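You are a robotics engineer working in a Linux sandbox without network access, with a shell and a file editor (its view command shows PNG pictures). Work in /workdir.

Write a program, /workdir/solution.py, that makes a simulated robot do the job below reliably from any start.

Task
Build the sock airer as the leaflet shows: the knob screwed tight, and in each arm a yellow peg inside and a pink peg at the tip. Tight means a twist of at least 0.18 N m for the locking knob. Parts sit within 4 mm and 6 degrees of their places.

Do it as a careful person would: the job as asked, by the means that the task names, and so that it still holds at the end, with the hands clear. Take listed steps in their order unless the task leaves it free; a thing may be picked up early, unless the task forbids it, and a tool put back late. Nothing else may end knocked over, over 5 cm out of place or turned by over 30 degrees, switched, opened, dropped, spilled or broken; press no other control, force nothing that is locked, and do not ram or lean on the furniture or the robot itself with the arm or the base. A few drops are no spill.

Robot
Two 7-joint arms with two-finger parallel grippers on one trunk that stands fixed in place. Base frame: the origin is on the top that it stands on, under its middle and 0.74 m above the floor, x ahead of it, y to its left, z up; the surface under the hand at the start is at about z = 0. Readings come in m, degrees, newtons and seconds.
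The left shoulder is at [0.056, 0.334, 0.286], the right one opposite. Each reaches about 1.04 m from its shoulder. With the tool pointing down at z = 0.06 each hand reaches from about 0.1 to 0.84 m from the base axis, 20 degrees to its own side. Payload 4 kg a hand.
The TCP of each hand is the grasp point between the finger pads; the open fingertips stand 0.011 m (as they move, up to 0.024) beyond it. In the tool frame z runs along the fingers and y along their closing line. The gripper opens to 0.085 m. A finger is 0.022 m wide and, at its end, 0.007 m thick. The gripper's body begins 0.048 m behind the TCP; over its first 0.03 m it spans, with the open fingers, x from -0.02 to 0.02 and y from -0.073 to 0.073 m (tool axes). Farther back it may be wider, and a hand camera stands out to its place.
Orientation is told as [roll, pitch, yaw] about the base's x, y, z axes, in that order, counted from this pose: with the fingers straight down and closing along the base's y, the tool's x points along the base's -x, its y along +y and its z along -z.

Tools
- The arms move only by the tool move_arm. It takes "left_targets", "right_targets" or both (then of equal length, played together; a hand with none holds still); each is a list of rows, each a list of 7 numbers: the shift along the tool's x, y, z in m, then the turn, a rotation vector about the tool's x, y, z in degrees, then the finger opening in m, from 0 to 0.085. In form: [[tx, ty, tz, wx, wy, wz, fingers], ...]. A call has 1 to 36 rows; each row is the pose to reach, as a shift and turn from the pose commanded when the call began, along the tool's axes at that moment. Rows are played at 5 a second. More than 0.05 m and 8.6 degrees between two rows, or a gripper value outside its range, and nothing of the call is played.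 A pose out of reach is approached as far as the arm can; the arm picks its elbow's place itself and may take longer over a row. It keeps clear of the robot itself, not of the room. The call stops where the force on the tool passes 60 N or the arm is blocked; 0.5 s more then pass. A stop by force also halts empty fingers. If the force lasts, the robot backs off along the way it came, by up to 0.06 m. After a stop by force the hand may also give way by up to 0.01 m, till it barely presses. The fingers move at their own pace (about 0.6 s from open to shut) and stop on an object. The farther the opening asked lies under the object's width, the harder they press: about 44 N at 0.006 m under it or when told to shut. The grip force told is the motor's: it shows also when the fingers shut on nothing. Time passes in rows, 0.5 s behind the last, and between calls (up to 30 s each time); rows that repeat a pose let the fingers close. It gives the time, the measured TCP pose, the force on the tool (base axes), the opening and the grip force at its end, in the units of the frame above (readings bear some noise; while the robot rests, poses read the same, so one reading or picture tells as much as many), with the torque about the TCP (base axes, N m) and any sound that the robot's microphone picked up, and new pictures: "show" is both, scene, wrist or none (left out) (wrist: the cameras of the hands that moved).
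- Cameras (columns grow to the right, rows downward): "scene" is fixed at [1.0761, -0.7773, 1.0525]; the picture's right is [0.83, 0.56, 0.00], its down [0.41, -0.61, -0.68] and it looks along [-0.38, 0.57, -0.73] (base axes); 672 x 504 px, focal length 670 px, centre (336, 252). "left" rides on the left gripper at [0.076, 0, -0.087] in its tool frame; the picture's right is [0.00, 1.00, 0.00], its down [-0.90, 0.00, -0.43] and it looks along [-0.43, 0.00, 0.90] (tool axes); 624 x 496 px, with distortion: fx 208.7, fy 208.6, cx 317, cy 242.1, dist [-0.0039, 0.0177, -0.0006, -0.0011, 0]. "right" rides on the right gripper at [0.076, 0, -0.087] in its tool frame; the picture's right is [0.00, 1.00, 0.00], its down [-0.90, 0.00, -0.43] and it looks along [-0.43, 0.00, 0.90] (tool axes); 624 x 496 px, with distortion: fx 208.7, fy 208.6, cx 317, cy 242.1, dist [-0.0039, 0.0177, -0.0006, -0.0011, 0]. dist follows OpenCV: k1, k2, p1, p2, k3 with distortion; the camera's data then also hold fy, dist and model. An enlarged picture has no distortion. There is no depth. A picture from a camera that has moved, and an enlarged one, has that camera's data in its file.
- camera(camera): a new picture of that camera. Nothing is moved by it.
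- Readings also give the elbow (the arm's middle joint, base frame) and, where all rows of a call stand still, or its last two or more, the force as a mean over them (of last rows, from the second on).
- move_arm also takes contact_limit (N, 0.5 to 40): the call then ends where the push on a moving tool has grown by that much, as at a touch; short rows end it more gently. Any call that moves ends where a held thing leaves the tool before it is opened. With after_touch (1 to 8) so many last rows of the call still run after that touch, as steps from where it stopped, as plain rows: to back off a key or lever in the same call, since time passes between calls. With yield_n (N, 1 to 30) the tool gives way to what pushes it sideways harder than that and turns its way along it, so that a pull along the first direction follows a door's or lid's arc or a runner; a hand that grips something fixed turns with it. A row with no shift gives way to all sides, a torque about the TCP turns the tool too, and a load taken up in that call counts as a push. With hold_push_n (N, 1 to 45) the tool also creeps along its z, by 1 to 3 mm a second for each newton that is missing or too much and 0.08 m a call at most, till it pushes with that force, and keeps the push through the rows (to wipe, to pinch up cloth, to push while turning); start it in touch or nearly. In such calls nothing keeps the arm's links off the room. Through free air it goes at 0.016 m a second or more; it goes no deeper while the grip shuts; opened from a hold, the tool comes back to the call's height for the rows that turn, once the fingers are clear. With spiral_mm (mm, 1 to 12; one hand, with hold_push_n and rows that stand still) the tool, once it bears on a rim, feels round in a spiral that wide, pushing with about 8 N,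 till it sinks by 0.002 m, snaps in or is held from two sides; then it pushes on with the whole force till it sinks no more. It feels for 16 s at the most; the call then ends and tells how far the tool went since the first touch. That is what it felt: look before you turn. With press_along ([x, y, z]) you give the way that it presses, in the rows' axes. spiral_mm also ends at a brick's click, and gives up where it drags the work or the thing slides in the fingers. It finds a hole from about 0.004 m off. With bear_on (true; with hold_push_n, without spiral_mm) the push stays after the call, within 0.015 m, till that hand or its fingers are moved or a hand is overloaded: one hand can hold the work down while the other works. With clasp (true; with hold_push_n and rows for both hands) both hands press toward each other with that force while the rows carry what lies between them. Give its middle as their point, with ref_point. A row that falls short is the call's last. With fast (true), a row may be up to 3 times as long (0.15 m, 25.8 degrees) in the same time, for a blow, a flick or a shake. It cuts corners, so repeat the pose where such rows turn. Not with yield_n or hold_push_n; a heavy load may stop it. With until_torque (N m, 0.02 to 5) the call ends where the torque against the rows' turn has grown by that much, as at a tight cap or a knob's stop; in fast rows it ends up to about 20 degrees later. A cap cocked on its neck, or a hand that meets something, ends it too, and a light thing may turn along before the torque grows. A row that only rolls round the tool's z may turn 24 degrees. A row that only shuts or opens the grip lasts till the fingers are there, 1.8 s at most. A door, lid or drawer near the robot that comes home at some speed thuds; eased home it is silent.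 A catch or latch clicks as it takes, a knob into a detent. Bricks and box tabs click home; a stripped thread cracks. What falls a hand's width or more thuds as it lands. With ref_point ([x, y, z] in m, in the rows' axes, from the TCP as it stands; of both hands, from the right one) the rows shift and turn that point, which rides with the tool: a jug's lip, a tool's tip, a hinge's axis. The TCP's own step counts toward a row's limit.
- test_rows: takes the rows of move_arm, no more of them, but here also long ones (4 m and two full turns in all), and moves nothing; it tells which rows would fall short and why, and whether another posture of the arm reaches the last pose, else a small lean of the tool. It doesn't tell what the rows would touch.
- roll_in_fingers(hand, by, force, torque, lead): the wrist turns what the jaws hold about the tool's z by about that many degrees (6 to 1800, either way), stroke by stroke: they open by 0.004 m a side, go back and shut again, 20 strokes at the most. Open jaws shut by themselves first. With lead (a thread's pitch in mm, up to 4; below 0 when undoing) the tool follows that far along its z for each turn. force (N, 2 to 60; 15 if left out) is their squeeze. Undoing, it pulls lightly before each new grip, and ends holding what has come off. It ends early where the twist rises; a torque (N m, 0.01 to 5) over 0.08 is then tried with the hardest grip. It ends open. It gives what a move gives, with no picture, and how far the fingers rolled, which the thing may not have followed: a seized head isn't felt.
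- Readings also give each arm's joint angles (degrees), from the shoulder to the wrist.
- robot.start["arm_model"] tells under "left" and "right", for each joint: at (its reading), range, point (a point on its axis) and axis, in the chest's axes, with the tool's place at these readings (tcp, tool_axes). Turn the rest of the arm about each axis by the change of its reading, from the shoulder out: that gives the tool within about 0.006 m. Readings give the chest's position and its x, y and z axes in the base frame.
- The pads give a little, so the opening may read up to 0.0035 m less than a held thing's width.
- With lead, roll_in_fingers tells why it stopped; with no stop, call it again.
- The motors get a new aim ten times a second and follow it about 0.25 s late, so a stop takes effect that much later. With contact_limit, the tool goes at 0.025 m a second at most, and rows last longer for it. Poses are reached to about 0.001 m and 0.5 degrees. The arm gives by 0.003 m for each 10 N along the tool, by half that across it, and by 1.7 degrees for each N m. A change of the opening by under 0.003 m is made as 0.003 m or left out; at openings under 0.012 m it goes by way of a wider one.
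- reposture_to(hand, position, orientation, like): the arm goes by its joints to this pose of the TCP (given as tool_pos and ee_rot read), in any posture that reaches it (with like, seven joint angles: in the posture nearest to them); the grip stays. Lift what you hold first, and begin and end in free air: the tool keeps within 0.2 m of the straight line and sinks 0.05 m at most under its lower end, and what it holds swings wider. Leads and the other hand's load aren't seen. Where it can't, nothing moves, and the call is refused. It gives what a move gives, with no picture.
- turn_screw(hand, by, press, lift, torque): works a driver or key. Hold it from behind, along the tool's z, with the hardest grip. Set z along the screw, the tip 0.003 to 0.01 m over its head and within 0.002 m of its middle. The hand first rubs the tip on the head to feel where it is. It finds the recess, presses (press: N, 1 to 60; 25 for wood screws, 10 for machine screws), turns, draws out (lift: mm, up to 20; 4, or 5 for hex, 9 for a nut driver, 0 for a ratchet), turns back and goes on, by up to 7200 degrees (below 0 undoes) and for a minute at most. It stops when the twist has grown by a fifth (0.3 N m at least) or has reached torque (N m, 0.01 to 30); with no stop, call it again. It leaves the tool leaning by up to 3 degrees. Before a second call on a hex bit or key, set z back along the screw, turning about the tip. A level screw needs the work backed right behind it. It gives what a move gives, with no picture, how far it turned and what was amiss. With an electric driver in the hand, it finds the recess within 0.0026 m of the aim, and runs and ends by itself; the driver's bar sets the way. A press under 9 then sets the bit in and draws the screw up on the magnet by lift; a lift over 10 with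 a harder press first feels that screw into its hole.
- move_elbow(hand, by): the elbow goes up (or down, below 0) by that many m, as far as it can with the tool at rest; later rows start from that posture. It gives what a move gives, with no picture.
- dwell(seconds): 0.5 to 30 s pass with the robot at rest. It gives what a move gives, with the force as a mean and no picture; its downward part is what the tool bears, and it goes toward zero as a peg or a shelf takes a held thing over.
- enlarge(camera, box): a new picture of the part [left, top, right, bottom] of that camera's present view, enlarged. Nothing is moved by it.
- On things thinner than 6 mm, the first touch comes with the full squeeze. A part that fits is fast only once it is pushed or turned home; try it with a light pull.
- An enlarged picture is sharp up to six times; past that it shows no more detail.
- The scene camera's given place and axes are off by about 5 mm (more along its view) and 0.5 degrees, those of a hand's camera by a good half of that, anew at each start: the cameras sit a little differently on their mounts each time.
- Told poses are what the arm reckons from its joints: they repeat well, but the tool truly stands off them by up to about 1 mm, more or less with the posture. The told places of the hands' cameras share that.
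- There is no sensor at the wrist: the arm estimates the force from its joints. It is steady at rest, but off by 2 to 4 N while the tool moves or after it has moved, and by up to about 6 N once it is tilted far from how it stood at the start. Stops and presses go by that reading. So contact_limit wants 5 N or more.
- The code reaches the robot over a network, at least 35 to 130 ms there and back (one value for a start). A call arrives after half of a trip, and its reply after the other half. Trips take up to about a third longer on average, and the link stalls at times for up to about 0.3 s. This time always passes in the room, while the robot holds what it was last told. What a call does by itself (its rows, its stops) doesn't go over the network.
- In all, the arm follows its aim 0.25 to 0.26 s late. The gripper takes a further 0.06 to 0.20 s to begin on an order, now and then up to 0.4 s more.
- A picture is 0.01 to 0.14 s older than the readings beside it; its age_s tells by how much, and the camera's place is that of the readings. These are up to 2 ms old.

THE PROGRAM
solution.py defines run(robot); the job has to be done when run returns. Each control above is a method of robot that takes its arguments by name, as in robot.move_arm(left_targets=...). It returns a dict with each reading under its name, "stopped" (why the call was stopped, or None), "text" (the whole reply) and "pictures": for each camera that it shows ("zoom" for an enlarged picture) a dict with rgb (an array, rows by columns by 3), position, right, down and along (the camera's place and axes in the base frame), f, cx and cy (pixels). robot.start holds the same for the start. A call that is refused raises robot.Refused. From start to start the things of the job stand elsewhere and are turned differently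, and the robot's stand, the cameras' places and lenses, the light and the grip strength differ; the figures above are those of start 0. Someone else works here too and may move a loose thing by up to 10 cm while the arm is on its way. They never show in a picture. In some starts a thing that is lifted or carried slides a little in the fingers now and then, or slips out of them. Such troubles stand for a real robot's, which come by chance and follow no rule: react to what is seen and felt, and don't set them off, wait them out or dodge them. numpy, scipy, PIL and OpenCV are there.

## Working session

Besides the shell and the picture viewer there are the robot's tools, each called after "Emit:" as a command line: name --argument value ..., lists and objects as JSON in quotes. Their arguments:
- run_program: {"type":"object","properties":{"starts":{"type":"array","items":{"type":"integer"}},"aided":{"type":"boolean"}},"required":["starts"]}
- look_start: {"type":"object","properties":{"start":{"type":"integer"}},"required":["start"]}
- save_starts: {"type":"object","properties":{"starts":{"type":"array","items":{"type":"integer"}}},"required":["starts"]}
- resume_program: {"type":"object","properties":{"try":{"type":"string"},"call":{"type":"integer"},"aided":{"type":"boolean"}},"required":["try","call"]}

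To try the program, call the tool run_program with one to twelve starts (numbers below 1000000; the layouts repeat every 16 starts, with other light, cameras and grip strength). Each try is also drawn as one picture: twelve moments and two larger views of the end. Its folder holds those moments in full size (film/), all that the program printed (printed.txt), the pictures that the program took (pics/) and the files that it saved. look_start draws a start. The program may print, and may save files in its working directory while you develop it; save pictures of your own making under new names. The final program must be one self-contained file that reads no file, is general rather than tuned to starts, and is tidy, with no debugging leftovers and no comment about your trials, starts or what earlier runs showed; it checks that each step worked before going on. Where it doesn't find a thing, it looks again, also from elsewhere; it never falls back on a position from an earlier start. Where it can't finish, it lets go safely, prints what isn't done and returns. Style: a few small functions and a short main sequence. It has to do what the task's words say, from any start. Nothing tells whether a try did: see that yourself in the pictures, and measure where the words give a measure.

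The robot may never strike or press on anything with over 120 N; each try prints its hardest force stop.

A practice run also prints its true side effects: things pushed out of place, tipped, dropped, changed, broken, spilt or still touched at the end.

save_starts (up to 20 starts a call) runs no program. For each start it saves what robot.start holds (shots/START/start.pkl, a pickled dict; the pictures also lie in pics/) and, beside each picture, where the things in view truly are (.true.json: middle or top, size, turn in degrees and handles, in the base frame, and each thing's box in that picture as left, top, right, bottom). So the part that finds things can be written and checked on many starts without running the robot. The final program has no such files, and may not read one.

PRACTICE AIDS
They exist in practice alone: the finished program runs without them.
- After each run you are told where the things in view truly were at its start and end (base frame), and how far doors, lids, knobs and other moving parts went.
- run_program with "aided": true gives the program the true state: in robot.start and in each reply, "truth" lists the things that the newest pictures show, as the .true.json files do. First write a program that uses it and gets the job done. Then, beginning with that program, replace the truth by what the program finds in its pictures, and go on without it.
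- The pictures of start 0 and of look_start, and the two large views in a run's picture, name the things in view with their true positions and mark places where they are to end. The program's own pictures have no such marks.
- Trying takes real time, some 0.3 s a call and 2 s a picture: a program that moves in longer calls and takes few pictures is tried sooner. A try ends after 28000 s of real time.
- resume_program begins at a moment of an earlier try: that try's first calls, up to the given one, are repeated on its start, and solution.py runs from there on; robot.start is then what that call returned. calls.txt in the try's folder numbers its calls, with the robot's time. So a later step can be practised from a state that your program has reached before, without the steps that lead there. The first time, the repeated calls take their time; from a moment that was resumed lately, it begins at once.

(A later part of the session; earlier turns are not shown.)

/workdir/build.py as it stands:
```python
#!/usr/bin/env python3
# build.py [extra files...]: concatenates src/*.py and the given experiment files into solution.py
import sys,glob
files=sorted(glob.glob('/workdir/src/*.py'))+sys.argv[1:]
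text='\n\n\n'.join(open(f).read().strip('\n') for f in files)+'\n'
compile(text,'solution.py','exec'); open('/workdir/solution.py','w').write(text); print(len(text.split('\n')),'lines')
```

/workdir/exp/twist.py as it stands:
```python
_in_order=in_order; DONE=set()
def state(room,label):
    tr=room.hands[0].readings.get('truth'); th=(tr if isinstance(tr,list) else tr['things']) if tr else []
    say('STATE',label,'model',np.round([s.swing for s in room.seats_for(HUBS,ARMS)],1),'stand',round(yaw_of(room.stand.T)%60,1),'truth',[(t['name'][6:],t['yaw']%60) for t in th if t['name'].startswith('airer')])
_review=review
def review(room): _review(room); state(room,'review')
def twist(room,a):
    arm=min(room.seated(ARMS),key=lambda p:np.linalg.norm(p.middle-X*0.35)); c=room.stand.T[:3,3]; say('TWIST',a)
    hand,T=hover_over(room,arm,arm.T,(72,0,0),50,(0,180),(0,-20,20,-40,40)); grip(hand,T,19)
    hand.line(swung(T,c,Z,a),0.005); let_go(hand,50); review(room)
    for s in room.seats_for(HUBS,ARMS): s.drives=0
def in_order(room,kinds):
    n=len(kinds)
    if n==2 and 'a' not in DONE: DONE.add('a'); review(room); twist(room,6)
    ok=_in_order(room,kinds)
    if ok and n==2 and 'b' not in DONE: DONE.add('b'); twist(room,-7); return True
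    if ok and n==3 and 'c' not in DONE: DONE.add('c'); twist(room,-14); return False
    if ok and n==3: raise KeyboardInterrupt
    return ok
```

```bash
cd /workdir && cat src/80_handling.py
```

```text
# ---------------------------------------------------------------- handling parts

CLEAR_HEIGHT, MOUTH, LEAD_IN = 0.178, 2.5 * MM, 5.5 * MM
GIVE = 0.7 * MM  # of the robot, for each newton
ARM_HINGE, ARM_STIFFNESS, MOST_SAG = 8 * MM, 0.11, 4.5  # a clamped arm sags about a point: N m a degree, degrees
KNOB_PITCH, KNOB_TORQUE = 1.25, 0.28
HUB_PLAY, ARM_PLAY = 6, 6  # degrees to either side, on the hexagon and in a socket
AROUND_ARM = 48  # the opening in mm


def grip(hand, T, width):
    """Closes in on a grip from just behind it and shuts the fingers; backs off if they don't get the part."""
    opening = hand.asked
    hand.trim(back(T, 0.025))
    if not hand.line(T, contact_limit=8) or gap(hand.T, T)[0] < 0.002:
        hand.trim(T)
        hand.fingers(0)
        if abs(hand.opening - width) <= 4:
            return
        hand.fingers(opening)
    hand.line(back(hand.T, HOVER))
    raise Trouble("the fingers did not get the part")


def let_go(hand, opening):
    hand.held = None
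    hand.fingers(opening)
    hand.line(back(hand.T, HOVER))


def pick_up(room, kind):
    """Lifts the part of a kind that is best to get, after a close look; one that needs a better grip goes onto the table."""
    planner = Planner(room, kind)
    plan = planner.pickup(room.lying(kind))
    for looks in range(4):
        if plan is None:
            raise Trouble(f"there is no room to grip the {kind.name}")
        hand, part, T = plan.hand, plan.part, plan.part.T @ plan.grasp.T
        distance, angle = gap(back(T, HOVER), hand.T)
        if looks and distance < 0.015 and angle < 12:
            break
        with room.trying(T):
            room.go(hand, back(T, HOVER), plan.opening, [T, *plan.away])
            if looks < 3:
                measure_loose(room, hand, part)
                plan = planner.pickup([part], stay=hand)
    hand.asked, (*way, away) = min(plan.opening, OPEN), plan.away
    with room.trying(T):
        grip(hand, T, plan.grasp.width)
        hand.take(part)
        if hand.play(through([T, *way]), contact_limit=12):
            hand.line(T)
            let_go(hand, plan.opening)
            raise Trouble(f"the {kind.name} does not come free")
    hand.line(away)
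    if not plan.onward:
        put_down(room, hand)


def pass_over(room, giver, plan):
    """Hands the held part to the other hand, high over the table."""
    part, taker = giver.held, giver.other
    room.go(giver, plan.place @ inverse(giver.hold))
    seen = measure_held(room, giver)
    T = part.T @ plan.grasp.T
    taker.travel(back(T, HOVER), room.things, plan.opening, [T])
    if not measure_held(room, giver, taker) and not seen:
        raise Trouble(f"the {part.kind.name} is not seen well in the fingers")
    distance, angle = gap(part.T @ plan.grasp.T, T)
    if distance > 0.015 or angle > 15:
        raise Trouble(f"the {part.kind.name} has moved in the fingers")
    grip(taker, part.T @ plan.grasp.T, plan.grasp.width)
    taker.take(part)
    let_go(giver, plan.release)


def put_down(room, hand):
    """Lays the held part on a free spot of the table, amid the things that stand there."""
    def resting(lean):
        T = pose(R=DOWN @ turn(Y, lean))
        return shifted(T, -Z * min(part.at(T @ hand.hold).bottom, Body(gripper(hand.opening), T).bottom))

    def option_at(i):
        space = min(separation(body, others, 0.035) for body in (part.at(poses[i] @ hand.hold), Body(gripper(opening), poses[i])))
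        if space > 0.005 and hand.reaches([back(poses[i], HOVER), poses[i]], others):
            return Spot(strains[i] + 400 * (0.035 - space), poses[i])
        return None

    part, others, opening = hand.held, room.obstacles(hand, hand.held), min(hand.opening + 14, OPEN)
    border = ConvexHull(np.vstack([apply(body.T, body.solid.corners)[:, :2] for body in room.fixtures.values()])).equations
    flattest = min(map(resting, (0, -15, 15, -30, 30)), key=lambda T: part.at(T @ hand.hold).middle[2])
    poses = np.array([upright((x, y, 0), yaw) @ flattest for x in np.arange(0.2, 0.8, 0.04) for y in np.arange(-0.5, 0.5, 0.04)
                      for yaw in range(0, 360, 45) if (border @ (x, y, 1)).max() < -0.05]).reshape(-1, 4, 4)
    strains = hand.kinematics.strain(poses)
    spot, room.stale = cheapest(strains, option_at), True
    if spot is None:
        raise Trouble("there is no place to put the part down")
    room.go(hand, back(spot.T, HOVER), onward=[spot.T])
    hand.line(spot.T, 0.004, contact_limit=6)
    let_go(hand, opening)


def enter(hand, mouth, feel):
    """Lowers the part from just over its seat into the mouth, with feel also by feeling round.

    Gives the force that was read in free air, or None if the part did not go in.
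    """
    inside = shifted(mouth, -Z * (MOUTH + LEAD_IN))
    hand.line(shifted(mouth, Z * 0.002), contact_limit=8)
    rest = hand.force
    hand.trim(mouth)
    hand.line(inside, 0.002, contact_limit=7)
    if feel and hand.T[2, 3] > inside[2, 3] + 0.002:
        hand.play([hand.T] * 2, hold_push_n=9, spiral_mm=4, press_along=(-hand.T[2, :3]).tolist())
    return rest if hand.T[2, 3] < inside[2, 3] + 0.002 else None


def push(hand, seat, distance, limit, rest, firm):
    """Pushes down by a distance, if firm till it bears with the limit's force, and eases off; gives how far it got.

    The tool leans along with an arm of the airer that sags under the push.
    """
    start = aim = hand.T
    lever = seat.place[0, 3] - ARM_HINGE if seat.holder.solid is ARM else 0.0
    sunk, sag, force, easing = 0.0, 0.0, 0.0, False
    for _ in range(30):
        ahead = distance + firm * (0.003 + 0.3 * lever) - (start[2, 3] - hand.T[2, 3])
        easing = easing or force > limit or ahead < MM
        if easing and force < 3:
            break
        sunk += -force * GIVE if easing else np.clip(min((limit + 3 - force) * GIVE, ahead), 0.002, 0.006)
        sag = 0.0 if easing else np.clip(force * lever / ARM_STIFFNESS, sag, min(sag + 2, MOST_SAG))
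        last, aim = aim, swung(shifted(start, -Z * sunk), seat.T[:3, 3], seat.T[:3, 1], sag)
        hand.line(hand.T @ inverse(last) @ aim)
        force = hand.force[2] - rest[2]
    return start[2, 3] - hand.T[2, 3]


def withdraw(hand, height):
    """Lifts the tool straight to a height, unless the held part sticks; tells whether it came free."""
    before = hand.T
    if hand.line(shifted(before, Z * (height - before[2, 3])), 0.003, contact_limit=8) and hand.T[2, 3] < height - 0.004:
        hand.trim(before)
        return False
    return True


def screw(hand):
    """Turns the knob down the stud, stroke by stroke; tells whether it got so tight that a further try does not turn it."""
    hand.held = None
    for _ in range(6):
        reply = hand.call("roll_in_fingers", hand=hand.side, by=1800, lead=KNOB_PITCH, torque=KNOB_TORQUE, force=15)
        hand.asked = hand.opening
        if "torque asked" in (reply["stopped"] or "") and reply.get("fingers rolled", 0) < 10:
            return True
    return False


def beside_seat(room, hand, seat, home):
    """Tool poses that hold the part clear of the airer and beside its seat, first where the seat is best seen."""
    def hiding(T):
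        sight = unit(apply(inverse(T @ CAMERA), points))
        blocked = hidden(points, apply(T, CAMERA[:3, 3]), [Body(gripper(hand.opening), T), hand.held.at(T @ hand.hold)])
        return np.mean(blocked | (sight[:, 2] < 0.68))

    points, others = apply(seat.holder.T, seat.holder.solid.skin), room.obstacles(hand, hand.held)
    points = points[np.linalg.norm(points - seat.T[:3, 3], axis=1) < 0.04]
    final = home @ inverse(hand.hold)
    over = shifted(final, Z * (CLEAR_HEIGHT - hand.held.at(home).bottom))
    poses = np.array([shifted(over, turn(Z, yaw_of(seat.T) + way) @ (reach, 0, 0))
                      for reach in (0.032, 0.07, 0.12) for way in range(0, 360, 45)])
    costs = [hiding(T) + 6 * gap(T, over)[0] for T in poses] + np.minimum(hand.kinematics.strain(poses), 20) / 20
    return (T for T in poses[np.argsort(costs)]
            if hand.tool_room(T, others, 0.006) > 0.005 and hand.reaches([T, over, final], others))


def sight_seat(room, hand, plan, attempt):
    """Holds the part beside its seat and measures both, from one side or else from another."""
    home = plan.seat.T @ plan.spin
    for T in list(itertools.islice(beside_seat(room, hand, plan.seat, home), attempt, attempt + 8, 2)):
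        room.go(hand, T, onward=[home @ inverse(hand.hold)])
        if measure_held(room, hand) and measure_seat(room, hand, plan.seat):
            return
    raise Trouble(f"the {hand.held.kind.name} and its seat are not seen as they should be")


def try_seat(room, hand, plan, yaw, feel):
    """Brings the part over its seat and pushes it in. If that fails, it lifts it off again; tells whether it is in."""
    part, seat, kind = hand.held, plan.seat, hand.held.kind
    T = seat.T @ plan.spin @ upright((0, 0, 0), yaw) @ inverse(hand.hold)
    over = shifted(T, Z * (CLEAR_HEIGHT - part.at(seat.T).bottom))
    hand.line(over)
    rest = enter(hand, shifted(T, Z * (kind.entry + MOUTH)), feel)
    if rest is not None:
        distance = hand.T[2, 3] - T[2, 3] - plan.short
        travel = push(hand, seat, distance, kind.force, rest, firm=not plan.short)
        measure_held(room, hand)
        offset = seat.offset(part.T)
        if travel > min(0.006, distance - 0.003) and offset.aside < 0.006 and offset.above < kind.entry - 0.004 and offset.angle < 15:
            return True
    return not withdraw(hand, over[2, 3])


def insert(room, hand, planner, plan):
    """Measures the held part against its seat and pushes it in. After a miss it looks again and feels for the way."""
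    part = hand.held
    for attempt, yaw in enumerate((0, 0, 6, -6) if part.kind is HUBS else (0, 0, 0)):
        sight_seat(room, hand, plan, attempt)
        plan = planner.delivery_to(hand, part, inverse(hand.hold), hand.opening, plan.seat, plan.spin)
        if plan is None:
            part.mishaps += 1
            return
        with contextlib.suppress(Slipped):
            if not try_seat(room, hand, plan, yaw, feel=attempt > 0):
                continue
        return leave_in_seat(room, hand, plan)
    raise Trouble(f"the {part.kind.name} does not go into its seat")


def leave_in_seat(room, hand, plan):
    """Lets go of a part that is in its seat, a knob that is held squarely only once it is screwed down."""
    part, seat = hand.held, plan.seat
    room.loose.remove(part)
    seat.part = part
    square = hand.opening > 20 and hand.hold[2, 2] < -0.997 and np.linalg.norm(hand.hold[:2, 3]) < 0.0025
    if part.kind is KNOBS:
        seat.tight = square and screw(hand)
    let_go(hand, max(plan.opening, hand.asked))
    inspect(room, seat, hand)


def fingertips_at(T, point, opening, R):
    """The tool pose, turned as given, that has its fingertips at a point in mm of a frame."""
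    return pose(apply(T, np.array(point) * MM), R) @ pose(-Z * fingertip(opening) * MM)


def hover_over(room, part, frame, point, opening, yaws, leans):
    """Brings the handiest hand over a point of a seated part; gives it, and its pose with the fingertips there."""
    others, heading = room.besides(part), yaw_of(frame)
    poses = np.array([fingertips_at(frame, point, opening, turn(Z, heading + yaw) @ DOWN @ turn(Y, lean))
                      for yaw in yaws for lean in leans])
    costs = np.array([hand.kinematics.strain(poses) + turning_cost(hand.T, poses) for hand in room.hands])
    for h, i in zip(*np.unravel_index(np.argsort(costs, axis=None)[:np.isfinite(costs).sum()], costs.shape)):
        hand, T = room.hands[h], poses[i]
        if clearance(Body(gripper(opening), T), others, ROOMY) > TIGHTEST and hand.reaches([back(T, HOVER), T], room.obstacles(hand, part)):
            room.go(hand, back(T, HOVER), opening, [T])
            return hand, T
    raise Trouble(f"no hand gets at the {part.kind.name}")


def approach(room, seat):
    """Looks at a seated part and brings the fingers over it, or round the knob; gives the hand and its pose at the part."""
    part, (point, opening) = seat.part, seat.kind.drive
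    hand, T = hover_over(room, part, part.T, point, opening, range(0, 360, 30), (0,) if part.kind is KNOBS else (0, -15, 15))
    inspect(room, seat, hand)
    T = fingertips_at(part.T, point, opening, T[:3, :3])
    room.go(hand, back(T, HOVER), opening, [T])
    if part.kind is KNOBS:
        hand.trim(back(T, 0.02))
        hand.line(T, contact_limit=8)
    return hand, T


def drive_home(room, seat):
    """Presses a part that stands proud into its seat with the fingertips, or screws the knob down."""
    hand, T = approach(room, seat)
    part, seat.drives = seat.part, seat.drives + 1
    if part.kind is KNOBS:
        seat.tight = screw(hand)
    else:
        hand.trim(shifted(T, Z * 0.006))
        push(hand, seat, seat.offset(part.T).above + 0.007, part.kind.force + 4 * min(seat.drives, 3), hand.force, firm=True)
    hand.line(back(T, HOVER))
    inspect(room, seat, hand)


def take_arm(room, seat):
    """Shuts the fingers on a seated arm where it belongs, which swings it back in its socket; gives the hand."""
    seat.drives += 1
    frame = seat.part.T @ upright((0, 0, 0), -seat.swing)
    hand, T = hover_over(room, seat.part, frame, (72, 0, 0), AROUND_ARM, (0, 180), (0, -20, 20, -40, 40))
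    grip(hand, T, 19)
    hand.trim(T)
    return hand


def slacken(room, seat):
    """Undoes the knob by most of a turn, and notes how far the hub has gone along."""
    hand, _ = approach(room, seat)
    seat.home = seat.tight = False
    hand.call("roll_in_fingers", hand=hand.side, by=-240, lead=-KNOB_PITCH, force=40)
    let_go(hand, hand.asked)
    review(room)


def centre_hub(room, seat):
    """Turns the hub back by an arm, with the knob slack, and rocks it to both sides in case the stand has turned too."""
    seat.drives += 1
    for knob_seat in room.seats_for(KNOBS):
        slacken(room, knob_seat)
    hand = take_arm(room, min(room.seats_for(ARMS), key=lambda other: (other.drives, other.part.middle[0])))
    twist, rocking = np.clip(seat.swing, -HUB_PLAY, HUB_PLAY), np.array([0, 0.5, 1, 0.5, 0, -0.5, -1, -0.5, 0])
    poses = [swung(hand.T, seat.T[:3, 3], Z, angle - twist) for angle in (HUB_PLAY + ARM_PLAY) * rocking]
    hand.play(through([hand.T, *poses]), contact_limit=15)
    hand.trim(poses[-1])
    room.move(seat.part, seat.part.T @ upright((0, 0, 0), -twist))
    room.stand.T = room.stand.T @ upright((0, 0, 0), seat.swing)
    let_go(hand, AROUND_ARM)


def deliver(room, hand):
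    """Takes the held part on: into a seat, to the other hand if that one can do better, or else back to the table."""
    part = hand.held
    if part.mishaps > 2:
        return put_down(room, hand)
    measure_held(room, hand)
    planner, held = Planner(room, part.kind), (hand, part, inverse(hand.hold), hand.opening)
    delivery = planner.delivery(*held)
    handover = planner.handover(*held) if delivery is None or delivery.cost > 8 else None
    if handover and (delivery is None or handover.cost + 2 < delivery.cost):
        return pass_over(room, hand, handover)
    if delivery is None:
        raise Trouble(f"the {part.kind.name} cannot go in as it is held")
    return insert(room, hand, planner, delivery)
```

```bash
cd /workdir && cat src/70_room.py; cat src/45_parts.py
```

```text
# ---------------------------------------------------------------- what stands where

TRAYS = {"arm tray": [ARMS], "peg tray": [HUBS, KNOBS, YELLOW_PEGS, PINK_PEGS]}


def credible(body, found):
    return found.score > (0.42 if body.solid is PEG else 0.55) and found.seen > 35


class Room:
    """The hands, and the things on the table as they were last seen."""

    def __init__(self, robot):
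        readings = dict(robot.start)
        self.hands = left, right = Hand(robot, readings, "left"), Hand(robot, readings, "right")
        left.other, right.other, self.busy = right, left, left
        self.fixtures, self.loose, self.seats = {}, [], []
        self.leads, self.failed_grips, self.surveys, self.stale = [], [], 0, True

    @property
    def stand(self):
        return self.fixtures["stand"]

    @property
    def things(self):
        return [*self.fixtures.values(), *self.loose, *self.seated(*KINDS)]

    def besides(self, *bodies):
        return [thing for thing in self.things if thing not in bodies]

    def obstacles(self, hand, part):
        """What a hand has to keep clear of while it handles a part."""
        return [*self.besides(part), *hand.other.parked_bodies, hand.column]

    def lying(self, kind):
        return [part for part in self.loose if part.kind is kind]

    def seated(self, *kinds):
        return [seat.part for seat in self.seats_for(*kinds) if seat.part]

    @contextlib.contextmanager
    def trying(self, grip):
        """Notes a grip as failed if the steps toward it run into trouble."""
        try:
            yield
        except Trouble:
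            self.failed_grips.append(grip)
            raise

    def doubted(self, part):
        return sum(np.linalg.norm(T[:3, 3] - part.middle) < 0.03 for T in self.failed_grips) > 1

    def unseen(self, kind):
        """How many parts of a kind are neither on the airer nor known to lie somewhere."""
        return kind.count - len(self.seated(kind)) - sum(not self.doubted(part) for part in self.lying(kind))

    def seats_for(self, *kinds):
        return [seat for seat in self.seats if seat.kind in kinds]

    def unfinished(self, kind):
        return kind.count - sum(seat.home for seat in self.seats_for(kind))

    def free_seats(self, kind):
        return [seat for seat in self.seats_for(kind) if not seat.part]

    def add_seats(self, kind):
        """Notes the seats that the parts fitted so far offer to a kind."""
        if kind is HUBS or kind is KNOBS:
            self.seats.append(Seat(kind, self.stand, (0, 0, COLLAR_TOP + (HUB_HEIGHT + BAR_HEIGHT) * (kind is KNOBS))))
        elif kind is ARMS:
            self.seats += [Seat(kind, *self.seated(HUBS), (SOCKET_RADIUS, 0, HUB_HEIGHT), 60 * k) for k in range(6)]
        else:
            hole = INNER_HOLE if kind is YELLOW_PEGS else OUTER_HOLE
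            self.seats += [Seat(kind, arm, (hole, 0, BAR_HEIGHT)) for arm in self.seated(ARMS)]

    def move(self, body, T):
        """Gives a body of the airer a new place and heading; what sits on it goes along."""
        T = levelled(T, body.T[2, 3])
        for seat in self.seats:
            if seat.holder is body and seat.part:
                self.move(seat.part, T @ inverse(body.T) @ seat.part.T)
        body.T = T

    def go(self, hand, T, opening=None, onward=()):
        """Takes one hand to a pose, with the other out of its way."""
        hand.other.park(self.things)
        self.busy = hand
        hand.travel(T, self.things, opening, onward)

    def view_from(self, point, distance, choice=0, **options):
        """Brings a camera near a point, from another side for each choice, and gives its hand."""
        def handiness(hand):
            return bool(hand.held), abs(np.linalg.norm(hand.kinematics.shoulder - point) - 0.5)

        for hand in sorted(self.hands, key=handiness):
            vantages = list(itertools.islice(hand.vantages(point, distance, self.things, **options), 3 * choice + 1))
            if vantages:
                self.go(hand, vantages[-1], OPEN)
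                return hand
        raise Trouble("no camera gets there")


def find_fixtures(room):
    """Looks over the whole table with both hands for the leaflet, the stand and the trays."""
    views, found = [], {}
    for stops in (((0, 0), (35, 0), (35, 25)), ((-30, 0), (15, 25), (55, 0))):
        for hand, stop in itertools.product(room.hands, stops):
            room.go(hand, hand.lookout(*stop))
            views.append(hand.look())
        chart, found = Chart(views, (), 0.008, (0.45, 0), (0.48, 0.76), 0.004, 3), {}
        for name, fixture in FIXTURES.items():
            best = find_fixture(fixture, chart, views, [*found.values(), *room.seated(*KINDS)])
            if best.score > 0.35:
                found[name] = Body(fixture.solid, levelled(best.T, 0))
        if len(found) == len(FIXTURES):
            break
    moved = {name: body for name, body in found.items()
             if name not in room.fixtures or gap(body.T, room.fixtures[name].T)[0] > 0.008}
    if "stand" in room.fixtures and ("stand" in moved or room.seated(ARMS)):
        room.move(room.stand, pose(moved.pop("stand", room.stand).T[:3, 3], room.stand.T[:3, :3]))
        look_down(room)
    room.fixtures.update(moved)
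    if "stand" not in room.fixtures:
        raise Trouble("the stand is not to be seen")


def look_down(room):
    """Looks at the airer from above and notes where its stand is and how far its hub has turned; gives the view."""
    def evidence(yaw):
        return sum(found.evidence for part in room.seated(HUBS, ARMS)
                   for found in slide(part.at(swung(part.T, room.stand.T[:3, 3], Z, yaw)), view, (), 2.5))

    top = apply(room.stand.T, Z * 0.14)
    view = room.view_from(top, 0.25).look(top, 0.135)
    room.move(room.stand, refit(room.stand, view, room.seated(*KINDS), standing(5, 0.1), 8).T)
    for hub in room.seated(HUBS):
        room.move(hub, hub.T @ upright((0, 0, 0), max(sorted(range(-30, 30), key=abs), key=evidence)))
    return view


def measure_hexagon(room, views):
    """Turns the bare stand as its hexagon shows in the views."""
    T = room.stand.T
    starts = [T @ upright((0, 0, 0), yaw) for yaw in range(-30, 30, 10)]
    found = best_fit(Body(HEXAGON, T), starts, views, [Body(STUD, T), *room.loose], standing(1, 10), 1.0)
    if found.score > 0.5:
        room.move(room.stand, upright(T[:3, 3], yaw_of(found.T)))


def white_of(stand, views):
    """The colour that the stand's white foot has in the views, of brightness one."""
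    points = apply(stand.T, lathe((35, 14), (50, 13), (65, 11)) * MM)
    colours = np.vstack([sample(view.image, view.project(points)[None])[0][
        view.shows(view.project(points)) & ~hidden(points, view.eye, view.hands, 0.005)] for view in views])
    colours = colours[(colours.max(axis=1) < 245) & (np.ptp(colours, axis=1) < 0.25 * colours.max(axis=1))]
    return np.median(colours / colours.mean(axis=1, keepdims=True), axis=0) if len(colours) > 10 else np.ones(3)


def calibrate_camera(room, hand):
    """Measures the stand from three sides, and with it how the hand's camera sits and how it tints."""
    point, views, sides = apply(room.stand.T, Z * 0.125), [], []
    for apart in (0, 100, 100, 50, 50):
        vantages = (T for T in hand.vantages(point, 0.2, room.things) if all(gap(T, B)[1] > apart for B in sides))
        if len(sides) < 3 and (T := next(vantages, None)) is not None:
            room.go(hand, T)
            sides.append(T)
            views.append(hand.look(point, 0.06))
    if not views:
        raise Trouble("no camera gets to the stand")
    mount, T = calibrate(room.stand, views, spring((10, 10, 0.2), 0.05))
    if fit(room.stand.at(T), views, (), standing(0.1, 0.1), 0.4).score < 0.55:
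        raise Trouble("the stand is not where it was")
    room.move(room.stand, T)
    hand.mount, hand.white, hand.calibrated = mount, white_of(room.stand, views), True
    measure_hexagon(room, views)


def explore(room, point, kinds, choice):
    """Looks at the table round a point and notes the parts of these kinds that are not yet known."""
    hand = room.view_from(point, 0.36, choice)
    wide = hand.look()
    for tray in (room.fixtures[name] for name in TRAYS if name in room.fixtures):
        if np.linalg.norm(tray.middle - point) < 0.15:
            found = refit(tray, hand.look(tray.middle, 0.16), room.besides(tray), standing(5, 2), 8)
            tray.T = levelled(found.T, 0) if found.score > 0.35 else tray.T
    for kind in kinds:
        known = [body for body in room.things if body.solid is LEAFLET or getattr(body, "kind", None) is kind]
        for rough in sightings(kind, wide, known, point) if room.unseen(kind) > 0 else ():
            if room.unseen(kind) > 0:
                found = identify(kind, hand.look(rough[:3, 3], kind.solid.radius + 0.018), rough, room.things)
                part = Part(kind, found.T)
                if credible(part, found) and (kind.colour or found.score > 0.62):
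                    room.loose.append(part)


def get_bearings(room):
    """Finds the fixtures, and at first also how the cameras sit."""
    room.stale = True
    find_fixtures(room)
    for hand in room.hands[::-1]:
        if not hand.calibrated:
            calibrate_camera(room, hand)


def survey(room, kind):
    """Finds the loose parts anew: in the trays, where they were last seen and, till one of a kind is found, all over."""
    leads, room.leads = room.leads + [(part.middle, part.kind) for part in room.loose], []
    room.loose, choice, room.surveys, room.stale = [], room.surveys % 3, room.surveys + 1, False
    grid = np.array([(x, y, 0) for x in (0.22, 0.45, 0.68) for y in (-0.5, -0.25, 0, 0.25, 0.5)])
    last = next((point for point, other in leads if other is kind), room.stand.middle)
    grid = sorted([last * [1, 1, 0], *grid], key=lambda point: np.linalg.norm(point - last))
    places = [(room.fixtures[name].middle, kinds, False) for name, kinds in TRAYS.items() if name in room.fixtures]
    places += [(point * [1, 1, 0], [other], False) for point, other in leads] + [(point, [kind], True) for point in grid]
    visited = []
    for point, kinds, afield in places:
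        kinds = [other for other in kinds if room.unseen(other) > 0
                 and not any(other in seen and np.linalg.norm(point - there) < 0.1 for there, seen in visited)]
        if kinds and not (afield and room.unseen(kind) < room.unfinished(kind)):
            visited.append((point, kinds))
            with contextlib.suppress(Trouble):
                explore(room, point, kinds, choice)


def measure_loose(room, hand, part):
    """Looks at a lying part from close by, unless the airer hides it from there."""
    view, others = hand.look(part.middle, part.solid.radius + 0.018), room.besides(part)
    if fit(part, [view], others, spring(0.1, 0.1), 0.2).seen < 45:
        return
    found = identify(part.kind, view, upright(part.middle, yaw_of(part.T)), others, part.T)
    if not credible(part, found):
        raise Trouble(f"the {part.kind.name} is not where it was")
    part.T = found.T


def held_fit(part, tool, opening, view, others):
    """Fits a part in the fingers: as it was held or, where that fails to explain the view, slid and swung between the pads."""
    R, pads = tool[:3, :3], apply(tool, Z * (fingertip(opening) - 6) * MM)
    found = refit(part, view, others, spring((2, 1.5, 2), (1.5, 3, 1.5), R), 4)
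    if found.score > (0.55 if part.colour else 0.7) and found.covered > 0.9:
        return found
    poses = [swung(part.T, pads, R[:, 1], way * angle) for way in (1, -1) for angle in range(6, 97, 6)]
    poses += [swung(part.T, part.middle, part.T[:3, 0], angle) for angle in (-28, 28) if part.kind is ARMS]
    moved = refit(part, view, others, spring((3, 1.5, 3), 3, R), 10, poses)
    return moved if moved.evidence > found.evidence + 4 else found


def measure_held(room, hand, looking=None):
    """Looks how the part sits in a hand's fingers, with that hand's camera or another's; tells whether it is seen there."""
    part = hand.held
    view = (looking or hand).look(part.middle, part.solid.radius + 0.015)
    found = held_fit(part, hand.T, hand.opening, view, room.besides(part))
    if part.kind is ARMS:
        flipped = fit(part.at(found.T @ OTHER_FACE), [view], room.besides(part), spring(2, 2), 1.0)
        found = flipped if flipped.evidence * flipped.score > found.evidence * found.score + 7 else found
    seen = found.score > (0.45 if part.colour else 0.55) and found.covered > 0.8
    if seen:
        part.T = found.T
        hand.take(part)
    return seen


def swivels(body):
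    """Other poses that an arm can take in its socket."""
    return [body.T @ upright((0, 0, 0), angle) for angle in (-7.5, -5, -2.5, 2.5, 5, 7.5) if body.solid is ARM]


def measure_seat(room, hand, seat):
    """Looks at the body that offers a seat, or at the stand for a hidden hub; tells whether it is about where it should be."""
    on_stand = seat.holder is room.stand
    view = hand.look(seat.T[:3, 3] + Z * seat.kind.entry * on_stand, 0.035 if on_stand else 0.05)
    for body in [seat.holder] + [room.stand] * (seat.kind is ARMS):
        stiffness = spring((2, 2, 0.7), (0.5, 0.5, 0.1 if body is room.stand else 2))
        found = refit(body, view, room.besides(body), stiffness, 6, swivels(body))
        if credible(body, found):
            point = apply(inverse(body.T), seat.T[:3, 3])
            T = upright(apply(found.T, point), yaw_of(found.T)) @ pose(-point)
            room.move(room.stand, shifted(room.stand.T, T[:3, 3] - body.T[:3, 3]))
            room.move(body, T)
            if seat.kind is HUBS and not seat.part:
                measure_hexagon(room, [view])
            return True
    return False


def seated_fit(part, home, view, others):
    """Fits a part that stands in its seat, at home or higher."""
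    fits = []
    for height in np.arange(0, part.kind.entry, 0.008):
        start = shifted(home, Z * height)
        fits.append(refit(part.at(start), view, others, spring(4, (1.5, 2, 4), home[:3, :3]), 8, swivels(part.at(start))))
        if fits[-1].score > 0.75 and fits[-1].covered > 0.95:
            break
    return max(fits, key=lambda found: found.evidence)


def inspect(room, seat, hand=None):
    """Looks how a part sits in its seat, if need be from other sides, and notes whether it is home.

    The seat counts as empty only once the part has been missed there twice running.
    """
    part, seat.home = seat.part, False
    for choice in range(3):
        hand = hand if hand and not choice else room.view_from(seat.T[:3, 3], 0.2, choice, pitches=(-25, -40))
        if choice:
            measure_seat(room, hand, seat)
        home = seat.T @ seat.offset(part.T).spin
        found = seated_fit(part, home, hand.look(part.middle, part.solid.radius + 0.015), room.besides(part))
        offset = seat.offset(found.T)
        if credible(part, found) and found.covered > 0.85 and offset.aside < 0.01 and offset.above > -0.005:
            seat.home, seat.missed = seat.tight and offset.above < seat.slack and offset.angle < 10, False
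            part.T = levelled(found.T, home[2, 3]) if seat.home else found.T
            return hand
    if seat.missed:
        room.leads.append((part.middle, part.kind))
        seat.part, seat.drives = None, 0
    seat.missed = not seat.missed
    raise Trouble(f"the {part.kind.name} is not seen in its seat")


def review(room):
    """Looks down on the airer, notes how its hub and arms stand and inspects every part that is not plainly there."""
    view, doubtful = look_down(room), []
    for seat in room.seats:
        if seat.part and seat.kind is not HUBS:
            found = refit(seat.part, view, room.besides(seat.part), spring((3, 3, 1), (1, 3, 3)), 6, swivels(seat.part))
            if not credible(seat.part, found):
                doubtful.append(seat)
            elif seat.kind is ARMS:
                room.move(seat.part, found.T)
            else:
                seat.part.T = levelled(found.T, seat.part.T[2, 3])
    for seat in doubtful:
        inspect(room, seat)
    hub, = room.seated(HUBS)
    hub.T = hub.T @ upright((0, 0, 0), np.median([seat.swing for seat in room.seats_for(ARMS)]))
# ---------------------------------------------------------------- parts, their grips and their seats

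Grasp = namedtuple("Grasp", "T width cost family")
Offset = namedtuple("Offset", "aside above angle spin")
Site = namedtuple("Site", "centre across up half_across half_up width cost")


class Kind:
    """One kind of part, with lengths in mm.

    Spins are the turns that leave it the same. Entry is how far it goes into its seat, under a push of up to
    force newtons, and shorts are how far from home the hand may leave it. From there it is driven home
    with the fingertips at a point and an opening.
    """

    def __init__(self, name, solid, colour, count, spins, sites, entry, force, shorts, drive):
        self.name, self.solid, self.colour, self.count, self.sites = name, solid, colour, count, sites
        self.spins = [upright((0, 0, 0), 360 * k / spins) for k in range(spins)]
        self.entry, self.force, self.shorts, self.drive = entry * MM, force, np.array(shorts) * MM, drive

    @cached_property
    def grasps(self):
        """Tool poses in the part's frame: all round each pair of faces, with the pads at several depths.

        Those cost more in which the pads cover little, or the camera sees a peg end-on.
        """
        result = []
        for number, site in enumerate(self.sites):
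            face = np.array([a * site.half_across * site.across + b * site.half_up * site.up
                             for a, b in itertools.product(np.linspace(-0.9, 0.9, 10), repeat=2)])
            closing = np.cross(site.across, site.up)
            for angle, y in itertools.product(range(0, 360, 15), (1, -1)):
                z = turn(closing, angle) @ -site.up
                R = np.c_[np.cross(y * closing, z), y * closing, z]
                for aside, depth in itertools.product((0, -7, 7), (-1, 1.5, 3.5, 5.5, 8, 12)):
                    covered = np.mean((np.abs(face @ R[:, 0] - aside) < 11) & (face @ z < depth))
                    tcp = (site.centre + R @ [aside, 0, depth - fingertip(site.width)]) * MM
                    if covered > 0.28:
                        cost = site.cost + 4 * (1 - covered) ** 2 + 0.1 * abs(aside) + 0.02 * abs(depth - 5.5)
                        if self.solid is PEG:
                            cost += 2 * ramp(abs(unit(tcp + R @ CAMERA[:3, 3] + Z * 0.03)[2]), 0.9, 0.98)
                        result.append(Grasp(pose(tcp, R), round(site.width), cost, (number, angle, y)))
        return result

    @cached_property
    def grasp_table(self):
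        return np.array([g.T for g in self.grasps]), np.array([g.cost for g in self.grasps])


def around(count, z, half_across, half_up, width, cost=0.0):
    """Gripping sites across a part's upright axis, in evenly spread directions."""
    return [Site(Z * z, turn(Z, 180 * k / count) @ Y, Z, half_across, half_up, width, cost) for k in range(count)]


PEG_SITES = [Site(Z * 7.5, X, Z, 9.5, 6.5, 12, 0), Site(Z * 7.5, Y, Z, 5, 6.5, 21, 0.6),
             Site(Z * -16, X, Z, 6.5, 8, 8, 0.6), Site(Z * -16, Y, Z, 4, 8, 13, 0.6), Site(Z * -9, X, Y, 3.5, 2.7, 48, 4)]
ARM_SITES = [*(Site(X * x + Z * 5, X, Z, 11, 5, width, cost)
               for x, width, cost in ((8, 16, 1.5), (47, 19, 0), (68, 19, 0.8), (90, 19, 1.6))),
             *(Site(X * x + Z * 5, X, Y, 11, 9, 10, cost) for x, cost in ((22, 0.4), (47, 0), (70, 0.3), (94, 0.6))),
             *(Site(X * x + Z * 5, X, turn(X, roll) @ Z, 11, 1.5, 21.5, 4) for x in (47, 68) for roll in (-28, 28)),
             *around(2, -11, 5, 7, 10, 1.5)]
KNOB_SITES = around(6, 15, 3, 7, 33) + around(6, 2, 3, 2, 54, 1.5)

HUBS = Kind("hub", HUB, "blue", 1, 6, around(3, 17, 8, 9, 61.5), 25.8, 10, [0], ((0, 0, 26), 20))
ARMS = Kind("arm", ARM, None, 6, 1, ARM_SITES, 21, 9, [0], ((6, 0, 10), 0))
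KNOBS = Kind("locking knob", KNOB, "blue", 1, 12, KNOB_SITES, 13.8, 6, [7.8], ((0, 0, 12), 48))
YELLOW_PEGS = Kind("yellow peg", PEG, "yellow", 6, 2, PEG_SITES, 33, 24, [0, 9], ((0, 0, 15), 0))
PINK_PEGS = Kind("pink peg", PEG, "pink", 6, 2, PEG_SITES, 33, 24, [0, 9], ((0, 0, 15), 0))
KINDS = [HUBS, ARMS, KNOBS, YELLOW_PEGS, PINK_PEGS]


class Part(Body):
    def __init__(self, kind, T):
        super().__init__(kind.solid, T, kind.colour)
        self.kind, self.mishaps = kind, 0


class Seat:
    """A place for a part on the body that takes it: a position in mm and a turn, in that body's frame."""

    def __init__(self, kind, holder, position, yaw=0.0):
        self.kind, self.holder, self.part, self.drives = kind, holder, None, 0
        self.home, self.tight, self.missed = False, kind is not KNOBS, False
        self.place = upright((0, 0, 0), yaw) @ pose(np.array(position) * MM)

    @property
    def T(self):
        return self.holder.T @ self.place

    @property
    def slack(self):
        """How high a part may seem to stand and still count as home: more so once it has been driven in."""
        return min((1.0 if self.kind.solid is PEG else 2.0) + 1.2 * self.drives, 3.2) * MM

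    @property
    def swing(self):
        """By how many degrees its part stands turned in the seat."""
        return yaw_of(inverse(self.T @ self.offset(self.part.T).spin) @ self.part.T)

    def offset(self, T):
        """How a part at a pose stands to the seat: metres aside, metres above, degrees turned, and the nearest spin."""
        spin = min(self.kind.spins, key=lambda spin: gap(T, self.T @ spin)[1])
        shift = T[:3, 3] - self.T[:3, 3]
        return Offset(np.linalg.norm(shift[:2]), shift[2], tilt_of(T) if self.kind is KNOBS else gap(T, self.T @ spin)[1], spin)
```

```bash
cd /workdir && cat src/00_head.py src/40_hand.py
```

```text
"""Builds the sock airer: hub, six arms, locking knob, six yellow and six pink pegs.

Every thing is a solid model that is fitted to the edges in the hand cameras' pictures. A part is
gripped where there is room, passed to the other hand if it lies the wrong way up, measured against
its seat in one picture, pushed home and looked at again. Poses are 4 x 4 matrices in the base frame,
in metres; the models' dimensions are in millimetres.
"""
import contextlib
import itertools
from collections import namedtuple
from functools import cached_property, lru_cache

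import cv2
import numpy as np
from scipy import ndimage
from scipy.spatial import ConvexHull
from scipy.spatial.transform import Rotation

MM = 0.001
X, Y, Z = np.eye(3)
DOWN = np.diag([-1.0, 1.0, -1.0])


# ---------------------------------------------------------------- hands

OPEN, LOW = 85, 0.22
CAMERA = pose((0.076, 0, -0.087), np.c_[Y, unit([-0.903, 0, -0.43]), unit([-0.43, 0, 0.903])])


class Trouble(Exception):
    """A step did not go as planned."""


class Slipped(Trouble):
    """The fingers have shut on nothing where they held a part."""


def back(T, distance):
    """The tool pose drawn back along the fingers."""
    return shifted(T, -distance * T[:3, 2])


def straight(A, B, step=0.045):
    """Rows on the straight way from pose A to pose B, without A."""
    length, angle = gap(A, B)
    count = max(1, int(np.ceil(max(length / step, angle / 8.2))))
    return [nudged(A, difference(B, A) * k / count) for k in range(1, count + 1)]


def through(poses):
    """Rows on straight ways from the first pose through the others."""
    return [T for A, B in zip(poses, poses[1:]) if not np.allclose(A, B) for T in straight(A, B)]


def swings(A, B):
    """Two ways from pose A to pose B that turn about the vertical, one each way round."""
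    D = B[:3, :3] @ A[:3, :3].T
    yaw = np.degrees(np.arctan2(D[1, 0] - D[0, 1], D[0, 0] + D[1, 1]))
    rest = difference(pose(B[:3, 3], turn(Z, -yaw) @ B[:3, :3]), A)
    for angle in np.radians([yaw, yaw - np.copysign(360, yaw)]):
        count = 1 + int(max(np.linalg.norm(rest[:3]) / 0.04, np.hypot(angle, np.linalg.norm(rest[3:])) / 0.135))
        yield [nudged(nudged(A, rest * s), np.r_[0, 0, 0, 0, 0, angle * s]) for s in np.linspace(0, 1, count + 1)]


class Hand:
    """One arm with its gripper and its camera. Openings are in mm."""

    def __init__(self, robot, readings, side):
        self.robot, self.readings, self.side = robot, readings, side
        self.kinematics, self.lens = Kinematics(robot.start, side), robot.start["pictures"][side]
        self.column = Body(COLUMN, pose(self.kinematics.shoulder * [1, 1, 0]))
        self.mount, self.white, self.calibrated = np.eye(4), np.ones(3), False
        self.asked, self.held, self.hold, self.other, self.descent = OPEN, None, None, None, []

    def call(self, control, **arguments):
        reply = getattr(self.robot, control)(**arguments)
        self.readings.update(reply)
        if self.held:
            self.held.T = self.T @ self.hold
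        return reply

    def read(self, name):
        return np.array(self.readings[f"{self.side}_{name}"], float)

    @property
    def T(self):
        return pose(self.read("tool_pos"), Rotation.from_euler("xyz", self.read("ee_rot"), True).as_matrix() @ DOWN)

    @property
    def opening(self):
        return int(np.clip(round(float(self.read("opening")) / MM), 0, OPEN))

    @property
    def posture(self):
        return self.read("joint angles")

    @property
    def force(self):
        return self.read("wrist_force")

    def limbs(self, q):
        """The forearm and the upper arm in a posture."""
        joints = self.kinematics.forward(q[None])[1][0]
        shoulder, elbow, wrist = self.kinematics.shoulder, joints[3], joints[5]
        return [Body(FOREARM, pointing(elbow, wrist - elbow)), Body(UPPER_ARM, pointing(shoulder, elbow - shoulder))]

    @property
    def bodies(self):
        return [Body(gripper(self.opening), self.T), *self.limbs(self.posture), self.column]

    def lookout(self, inward=-30, pitch=0):
        """A high pose ahead of the shoulder, turned toward the other hand by so many degrees."""
        ahead = turn(Z, inward if self.side == "right" else -inward)
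        return pose(self.column.T[:3, 3] + ahead @ [0.42 + pitch / 500, 0, 0.36], ahead @ turn(Z, 180) @ DOWN @ turn(Y, pitch))

    @cached_property
    def parked_posture(self):
        return next(self.postures([self.lookout()], ()))

    @cached_property
    def parked_bodies(self):
        return [Body(gripper(OPEN), self.lookout()), *self.limbs(self.parked_posture), self.column]

    def take(self, part):
        """From now on the part rides with the tool, where it is now."""
        self.held, self.hold = part, inverse(self.T) @ part.T

    def play(self, poses, opening=None, **options):
        """Moves through the poses; gives the reason if the robot stopped on the way."""
        self.asked = self.asked if opening is None else min(opening, OPEN)
        for first in range(0, len(poses), 36):
            rows = [[*map(float, np.r_[D[:3, 3], np.degrees(rotvec(D[:3, :3]))]), self.asked * MM]
                    for D in inverse(self.T) @ np.array(poses[first:first + 36])]
            stopped = self.call("move_arm", **{f"{self.side}_targets": rows}, **options)["stopped"]
            if self.held and self.opening < 4:
                raise Slipped("the part slipped out of the fingers")
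            if stopped:
                return stopped
        return None

    def line(self, T, step=0.045, **options):
        return self.play(straight(self.T, T, step), **options)

    def trim(self, T):
        """Goes to a pose nearby and takes out the small error that a move leaves."""
        for _ in range(3):
            length, angle = gap(T, self.T)
            if length < 0.35 * MM and angle < 0.3:
                break
            self.line(T)

    def fingers(self, opening):
        self.play([self.T], opening)

    def limb_room(self, q, obstacles, limit):
        return min(clearance(limb, [body for body in obstacles if body is not self.column], limit) for limb in self.limbs(q))

    def tool_room(self, T, obstacles, limit):
        """How far the gripper and what it holds keep from the obstacles at a pose."""
        moving = [Body(gripper(max(self.opening, self.asked)), T)] + ([self.held.at(T @ self.hold)] if self.held else [])
        return min(clearance(body, [*obstacles, self.column], limit) for body in moving)

    def postures(self, poses, obstacles):
        """Postures that reach the first pose and go on to the others with the limbs clear, the easiest first."""
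        swivels = np.array([0.0, -20, 20, -40, 40, -65, 65])
        goals = np.repeat(np.array(poses)[:, None], len(swivels), axis=1)
        chain = [self.kinematics.solve(goals[0], swivels)]
        for T in goals[1:]:
            chain.append(self.kinematics.settle(chain[-1], T, 4))
        margin = np.min([self.kinematics.margin(q, T) for q, T in zip(chain, goals)], axis=0)
        for i in np.argsort(np.abs(swivels) / 4 - np.minimum(margin, 20))[:4]:
            if margin[i] > 5 and all(self.limb_room(q[i], obstacles, 0.02) > 0.015 for q in chain):
                yield chain[0][i]

    def reaches(self, poses, obstacles):
        return next(self.postures(poses, obstacles), None) is not None

    def routes(self, start, goal):
        """Rows from pose to pose, over the things on the table or else direct, with the wrist kept in reach."""
        ends = self.kinematics.stretch(np.array([start, goal]))
        for lead, height in itertools.product((0, 0.1), (0.23, 0.32, 0.42, 0.0)):
            first, last = (back(T, lead * (T[2, 3] < LOW - 0.02)) for T in (start, goal))
            for swing in swings(*(shifted(T, Z * max(0, height - T[2, 3])) for T in (first, last))):
                way = [start]
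                for T in (first, *self.kinematics.within(np.array(swing), min(0.3, *ends), max(0.69, *ends)), last):
                    if min(np.dot(gap(T, end), (1, MM)) for end in (way[-1], goal)) > 0.002:
                        way.append(T)
                yield through([*way, goal]) or [goal]

    def passable(self, start, posture, rows, obstacles, onward=()):
        """Whether on these rows from a pose and posture the joints stay in range and nothing is touched."""
        poses, postures = rows + through([rows[-1], *onward]), [posture]
        for T in poses:
            postures.append(self.kinematics.settle(postures[-1][None], T[None], 2)[0])
        margins = self.kinematics.margin(np.array(postures), np.array([start, *poses]))
        if margins[1:].min() < min(3, margins[0] - 1) or np.abs(np.diff(postures, axis=0)).max() > 30:
            return False
        here, there = (self.tool_room(T, obstacles, 0.012) - 0.002 for T in (start, rows[-1]))
        limbs_need = self.limb_room(posture, obstacles, 0.004) - 0.002
        return (all(self.tool_room(T, obstacles, 0.012) > min(here, max(there, 0)) for T in rows)
                and all(self.limb_room(q, obstacles, 0.004) > limbs_need for q in postures[1:]))

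    def route(self, start, posture, goal, obstacles, onward=()):
        return next((rows for rows in self.routes(start, goal) if self.passable(start, posture, rows, obstacles, onward)), None)

    def travel(self, goal, things, opening=None, onward=()):
        """Goes to a pose in free air, in a posture from which the onward poses can be reached."""
        obstacles = [thing for thing in things if thing is not self.held] + self.other.bodies
        self.asked = self.asked if opening is None or self.held else min(opening, OPEN)
        rows = self.route(self.T, self.posture, goal, obstacles, onward) or self.change_posture(goal, obstacles, onward)
        for T in rows or ():
            self.descent = [T] if T[2, 3] > LOW else [*self.descent, T]
        if not rows or self.play(rows) or gap(self.T, goal)[0] > 0.01:
            raise Trouble(f"the {self.side} hand found no way to its goal")

    def high(self, T, far=0.66):
        """The pose raised well over the table, with the wrist at most so far from the shoulder."""
        return self.kinematics.within(shifted(T, Z * max(0, 0.36 - T[2, 3]))[None], 0.33, far)[0]

    def rise(self, obstacles):
        """Goes high over the table, if need be after a step aside, or else gently back the way that it came down."""
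        asides = [self.T] + [shifted(self.T, turn(Z, way) @ (0.08, 0, 0)) for way in range(0, 360, 45)]
        ways = (straight(self.T, T, 0.02) + rows for T in asides for rows in self.routes(T, self.high(T)))
        if rows := next((rows for rows in ways if self.passable(self.T, self.posture, rows, obstacles)), None):
            self.play(rows)
        elif self.T[2, 3] < LOW:
            self.play(through([self.T, *self.descent[::-1]]), contact_limit=8)

    def change_posture(self, goal, obstacles, onward):
        """Goes by the joints, high over the table, to a posture from which a route leads to the goal, and gives that."""
        self.rise(obstacles)
        for above in (self.high(goal, far) for far in (0.66, 0.55, 0.45)):
            for q in self.postures([above], obstacles) if self.tool_room(above, obstacles, 0.02) > 0.015 else ():
                if (rows := self.route(above, q, goal, obstacles, onward)) and self.repose(above, q, obstacles):
                    return through([self.T, above]) + rows
        return None

    def repose(self, T, q, obstacles):
        """Goes by the joints to a pose and posture, in one leg or three, if that way is clear; tells whether it did."""
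        postures = np.linspace(self.posture, q, 13)[1:]
        way = list(zip([*self.kinematics.forward(postures[:-1])[0], T], postures))
        if all(self.tool_room(P, obstacles, 0.02) > 0.015 and self.limb_room(like, obstacles, MM) > 0 for P, like in way):
            for legs in (way[-1:], way[3::4]):
                with contextlib.suppress(self.robot.Refused):
                    for P, like in legs:
                        self.call("reposture_to", hand=self.side, position=P[:3, 3].tolist(), like=like.tolist(),
                                  orientation=Rotation.from_matrix(P[:3, :3] @ DOWN).as_euler("xyz", True).tolist())
                    return True
        return False

    def park(self, things):
        """Goes out of the other hand's way, with the elbow too."""
        if gap(self.T, self.lookout())[0] > 0.01:
            self.travel(self.lookout(), things)
            if gap(self.bodies[1].T, self.parked_bodies[1].T)[0] > 0.02:
                self.repose(self.lookout(), self.parked_posture, [thing for thing in things if thing is not self.held])

    def look(self, point=None, radius=1.0):
        """A picture of the surroundings of a point, or of all that the camera sees."""
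        x, y, depth = Z if point is None else apply(inverse(self.T @ CAMERA @ self.mount), point)
        size, scale = np.array(self.lens["rgb"].shape[1::-1]), self.lens["f"] / max(depth, 0.02)
        half = size / size[1] * np.clip(np.inf if point is None else radius * scale, size[1] / 12, size[1] / 2)
        centre = np.clip([x * scale + self.lens["cx"], y * scale + self.lens["cy"]], half, size - half)
        reply = self.call("enlarge", camera=self.side, box=[int(v) for v in np.r_[centre - half, centre + half]])
        return View(reply["pictures"]["zoom"], self.mount, self.white, self.bodies[:1] + self.other.bodies)

    def vantages(self, point, distance, things, pitches=(0, -25, 20, -45)):
        """Tool poses from which the camera sees a point clear of the fingers, the handiest first."""
        poses = []
        for yaw, pitch in itertools.product(range(0, 360, 30), pitches):
            R = turn(Z, yaw) @ DOWN @ turn(Y, pitch)
            poses.append(pose(point - R @ (distance * unit([-0.2, 0, 1]) + CAMERA[:3, 3]), R))
        poses = np.array(poses)
        cost = self.kinematics.strain(poses) + [gap(T, self.T)[1] / 60 for T in poses]
        obstacles = [thing for thing in things if thing not in (self.held, self.other.held)] + self.other.parked_bodies
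        for i in np.argsort(cost)[:np.isfinite(cost).sum()]:
            if self.tool_room(poses[i], obstacles, 0.02) > 0.015 and self.reaches([poses[i]], obstacles):
                yield poses[i]
```

```bash
cd /workdir && python3 build.py exp/dbg.py exp/twist.py && ls runs | tail -12
```

```text
2330 lines
032_start152
032_start154
033_start155
033_start156
033_start157
033_start158
033_start159
033_start160
033_start161
033_start162
034_start159
035_start159
```

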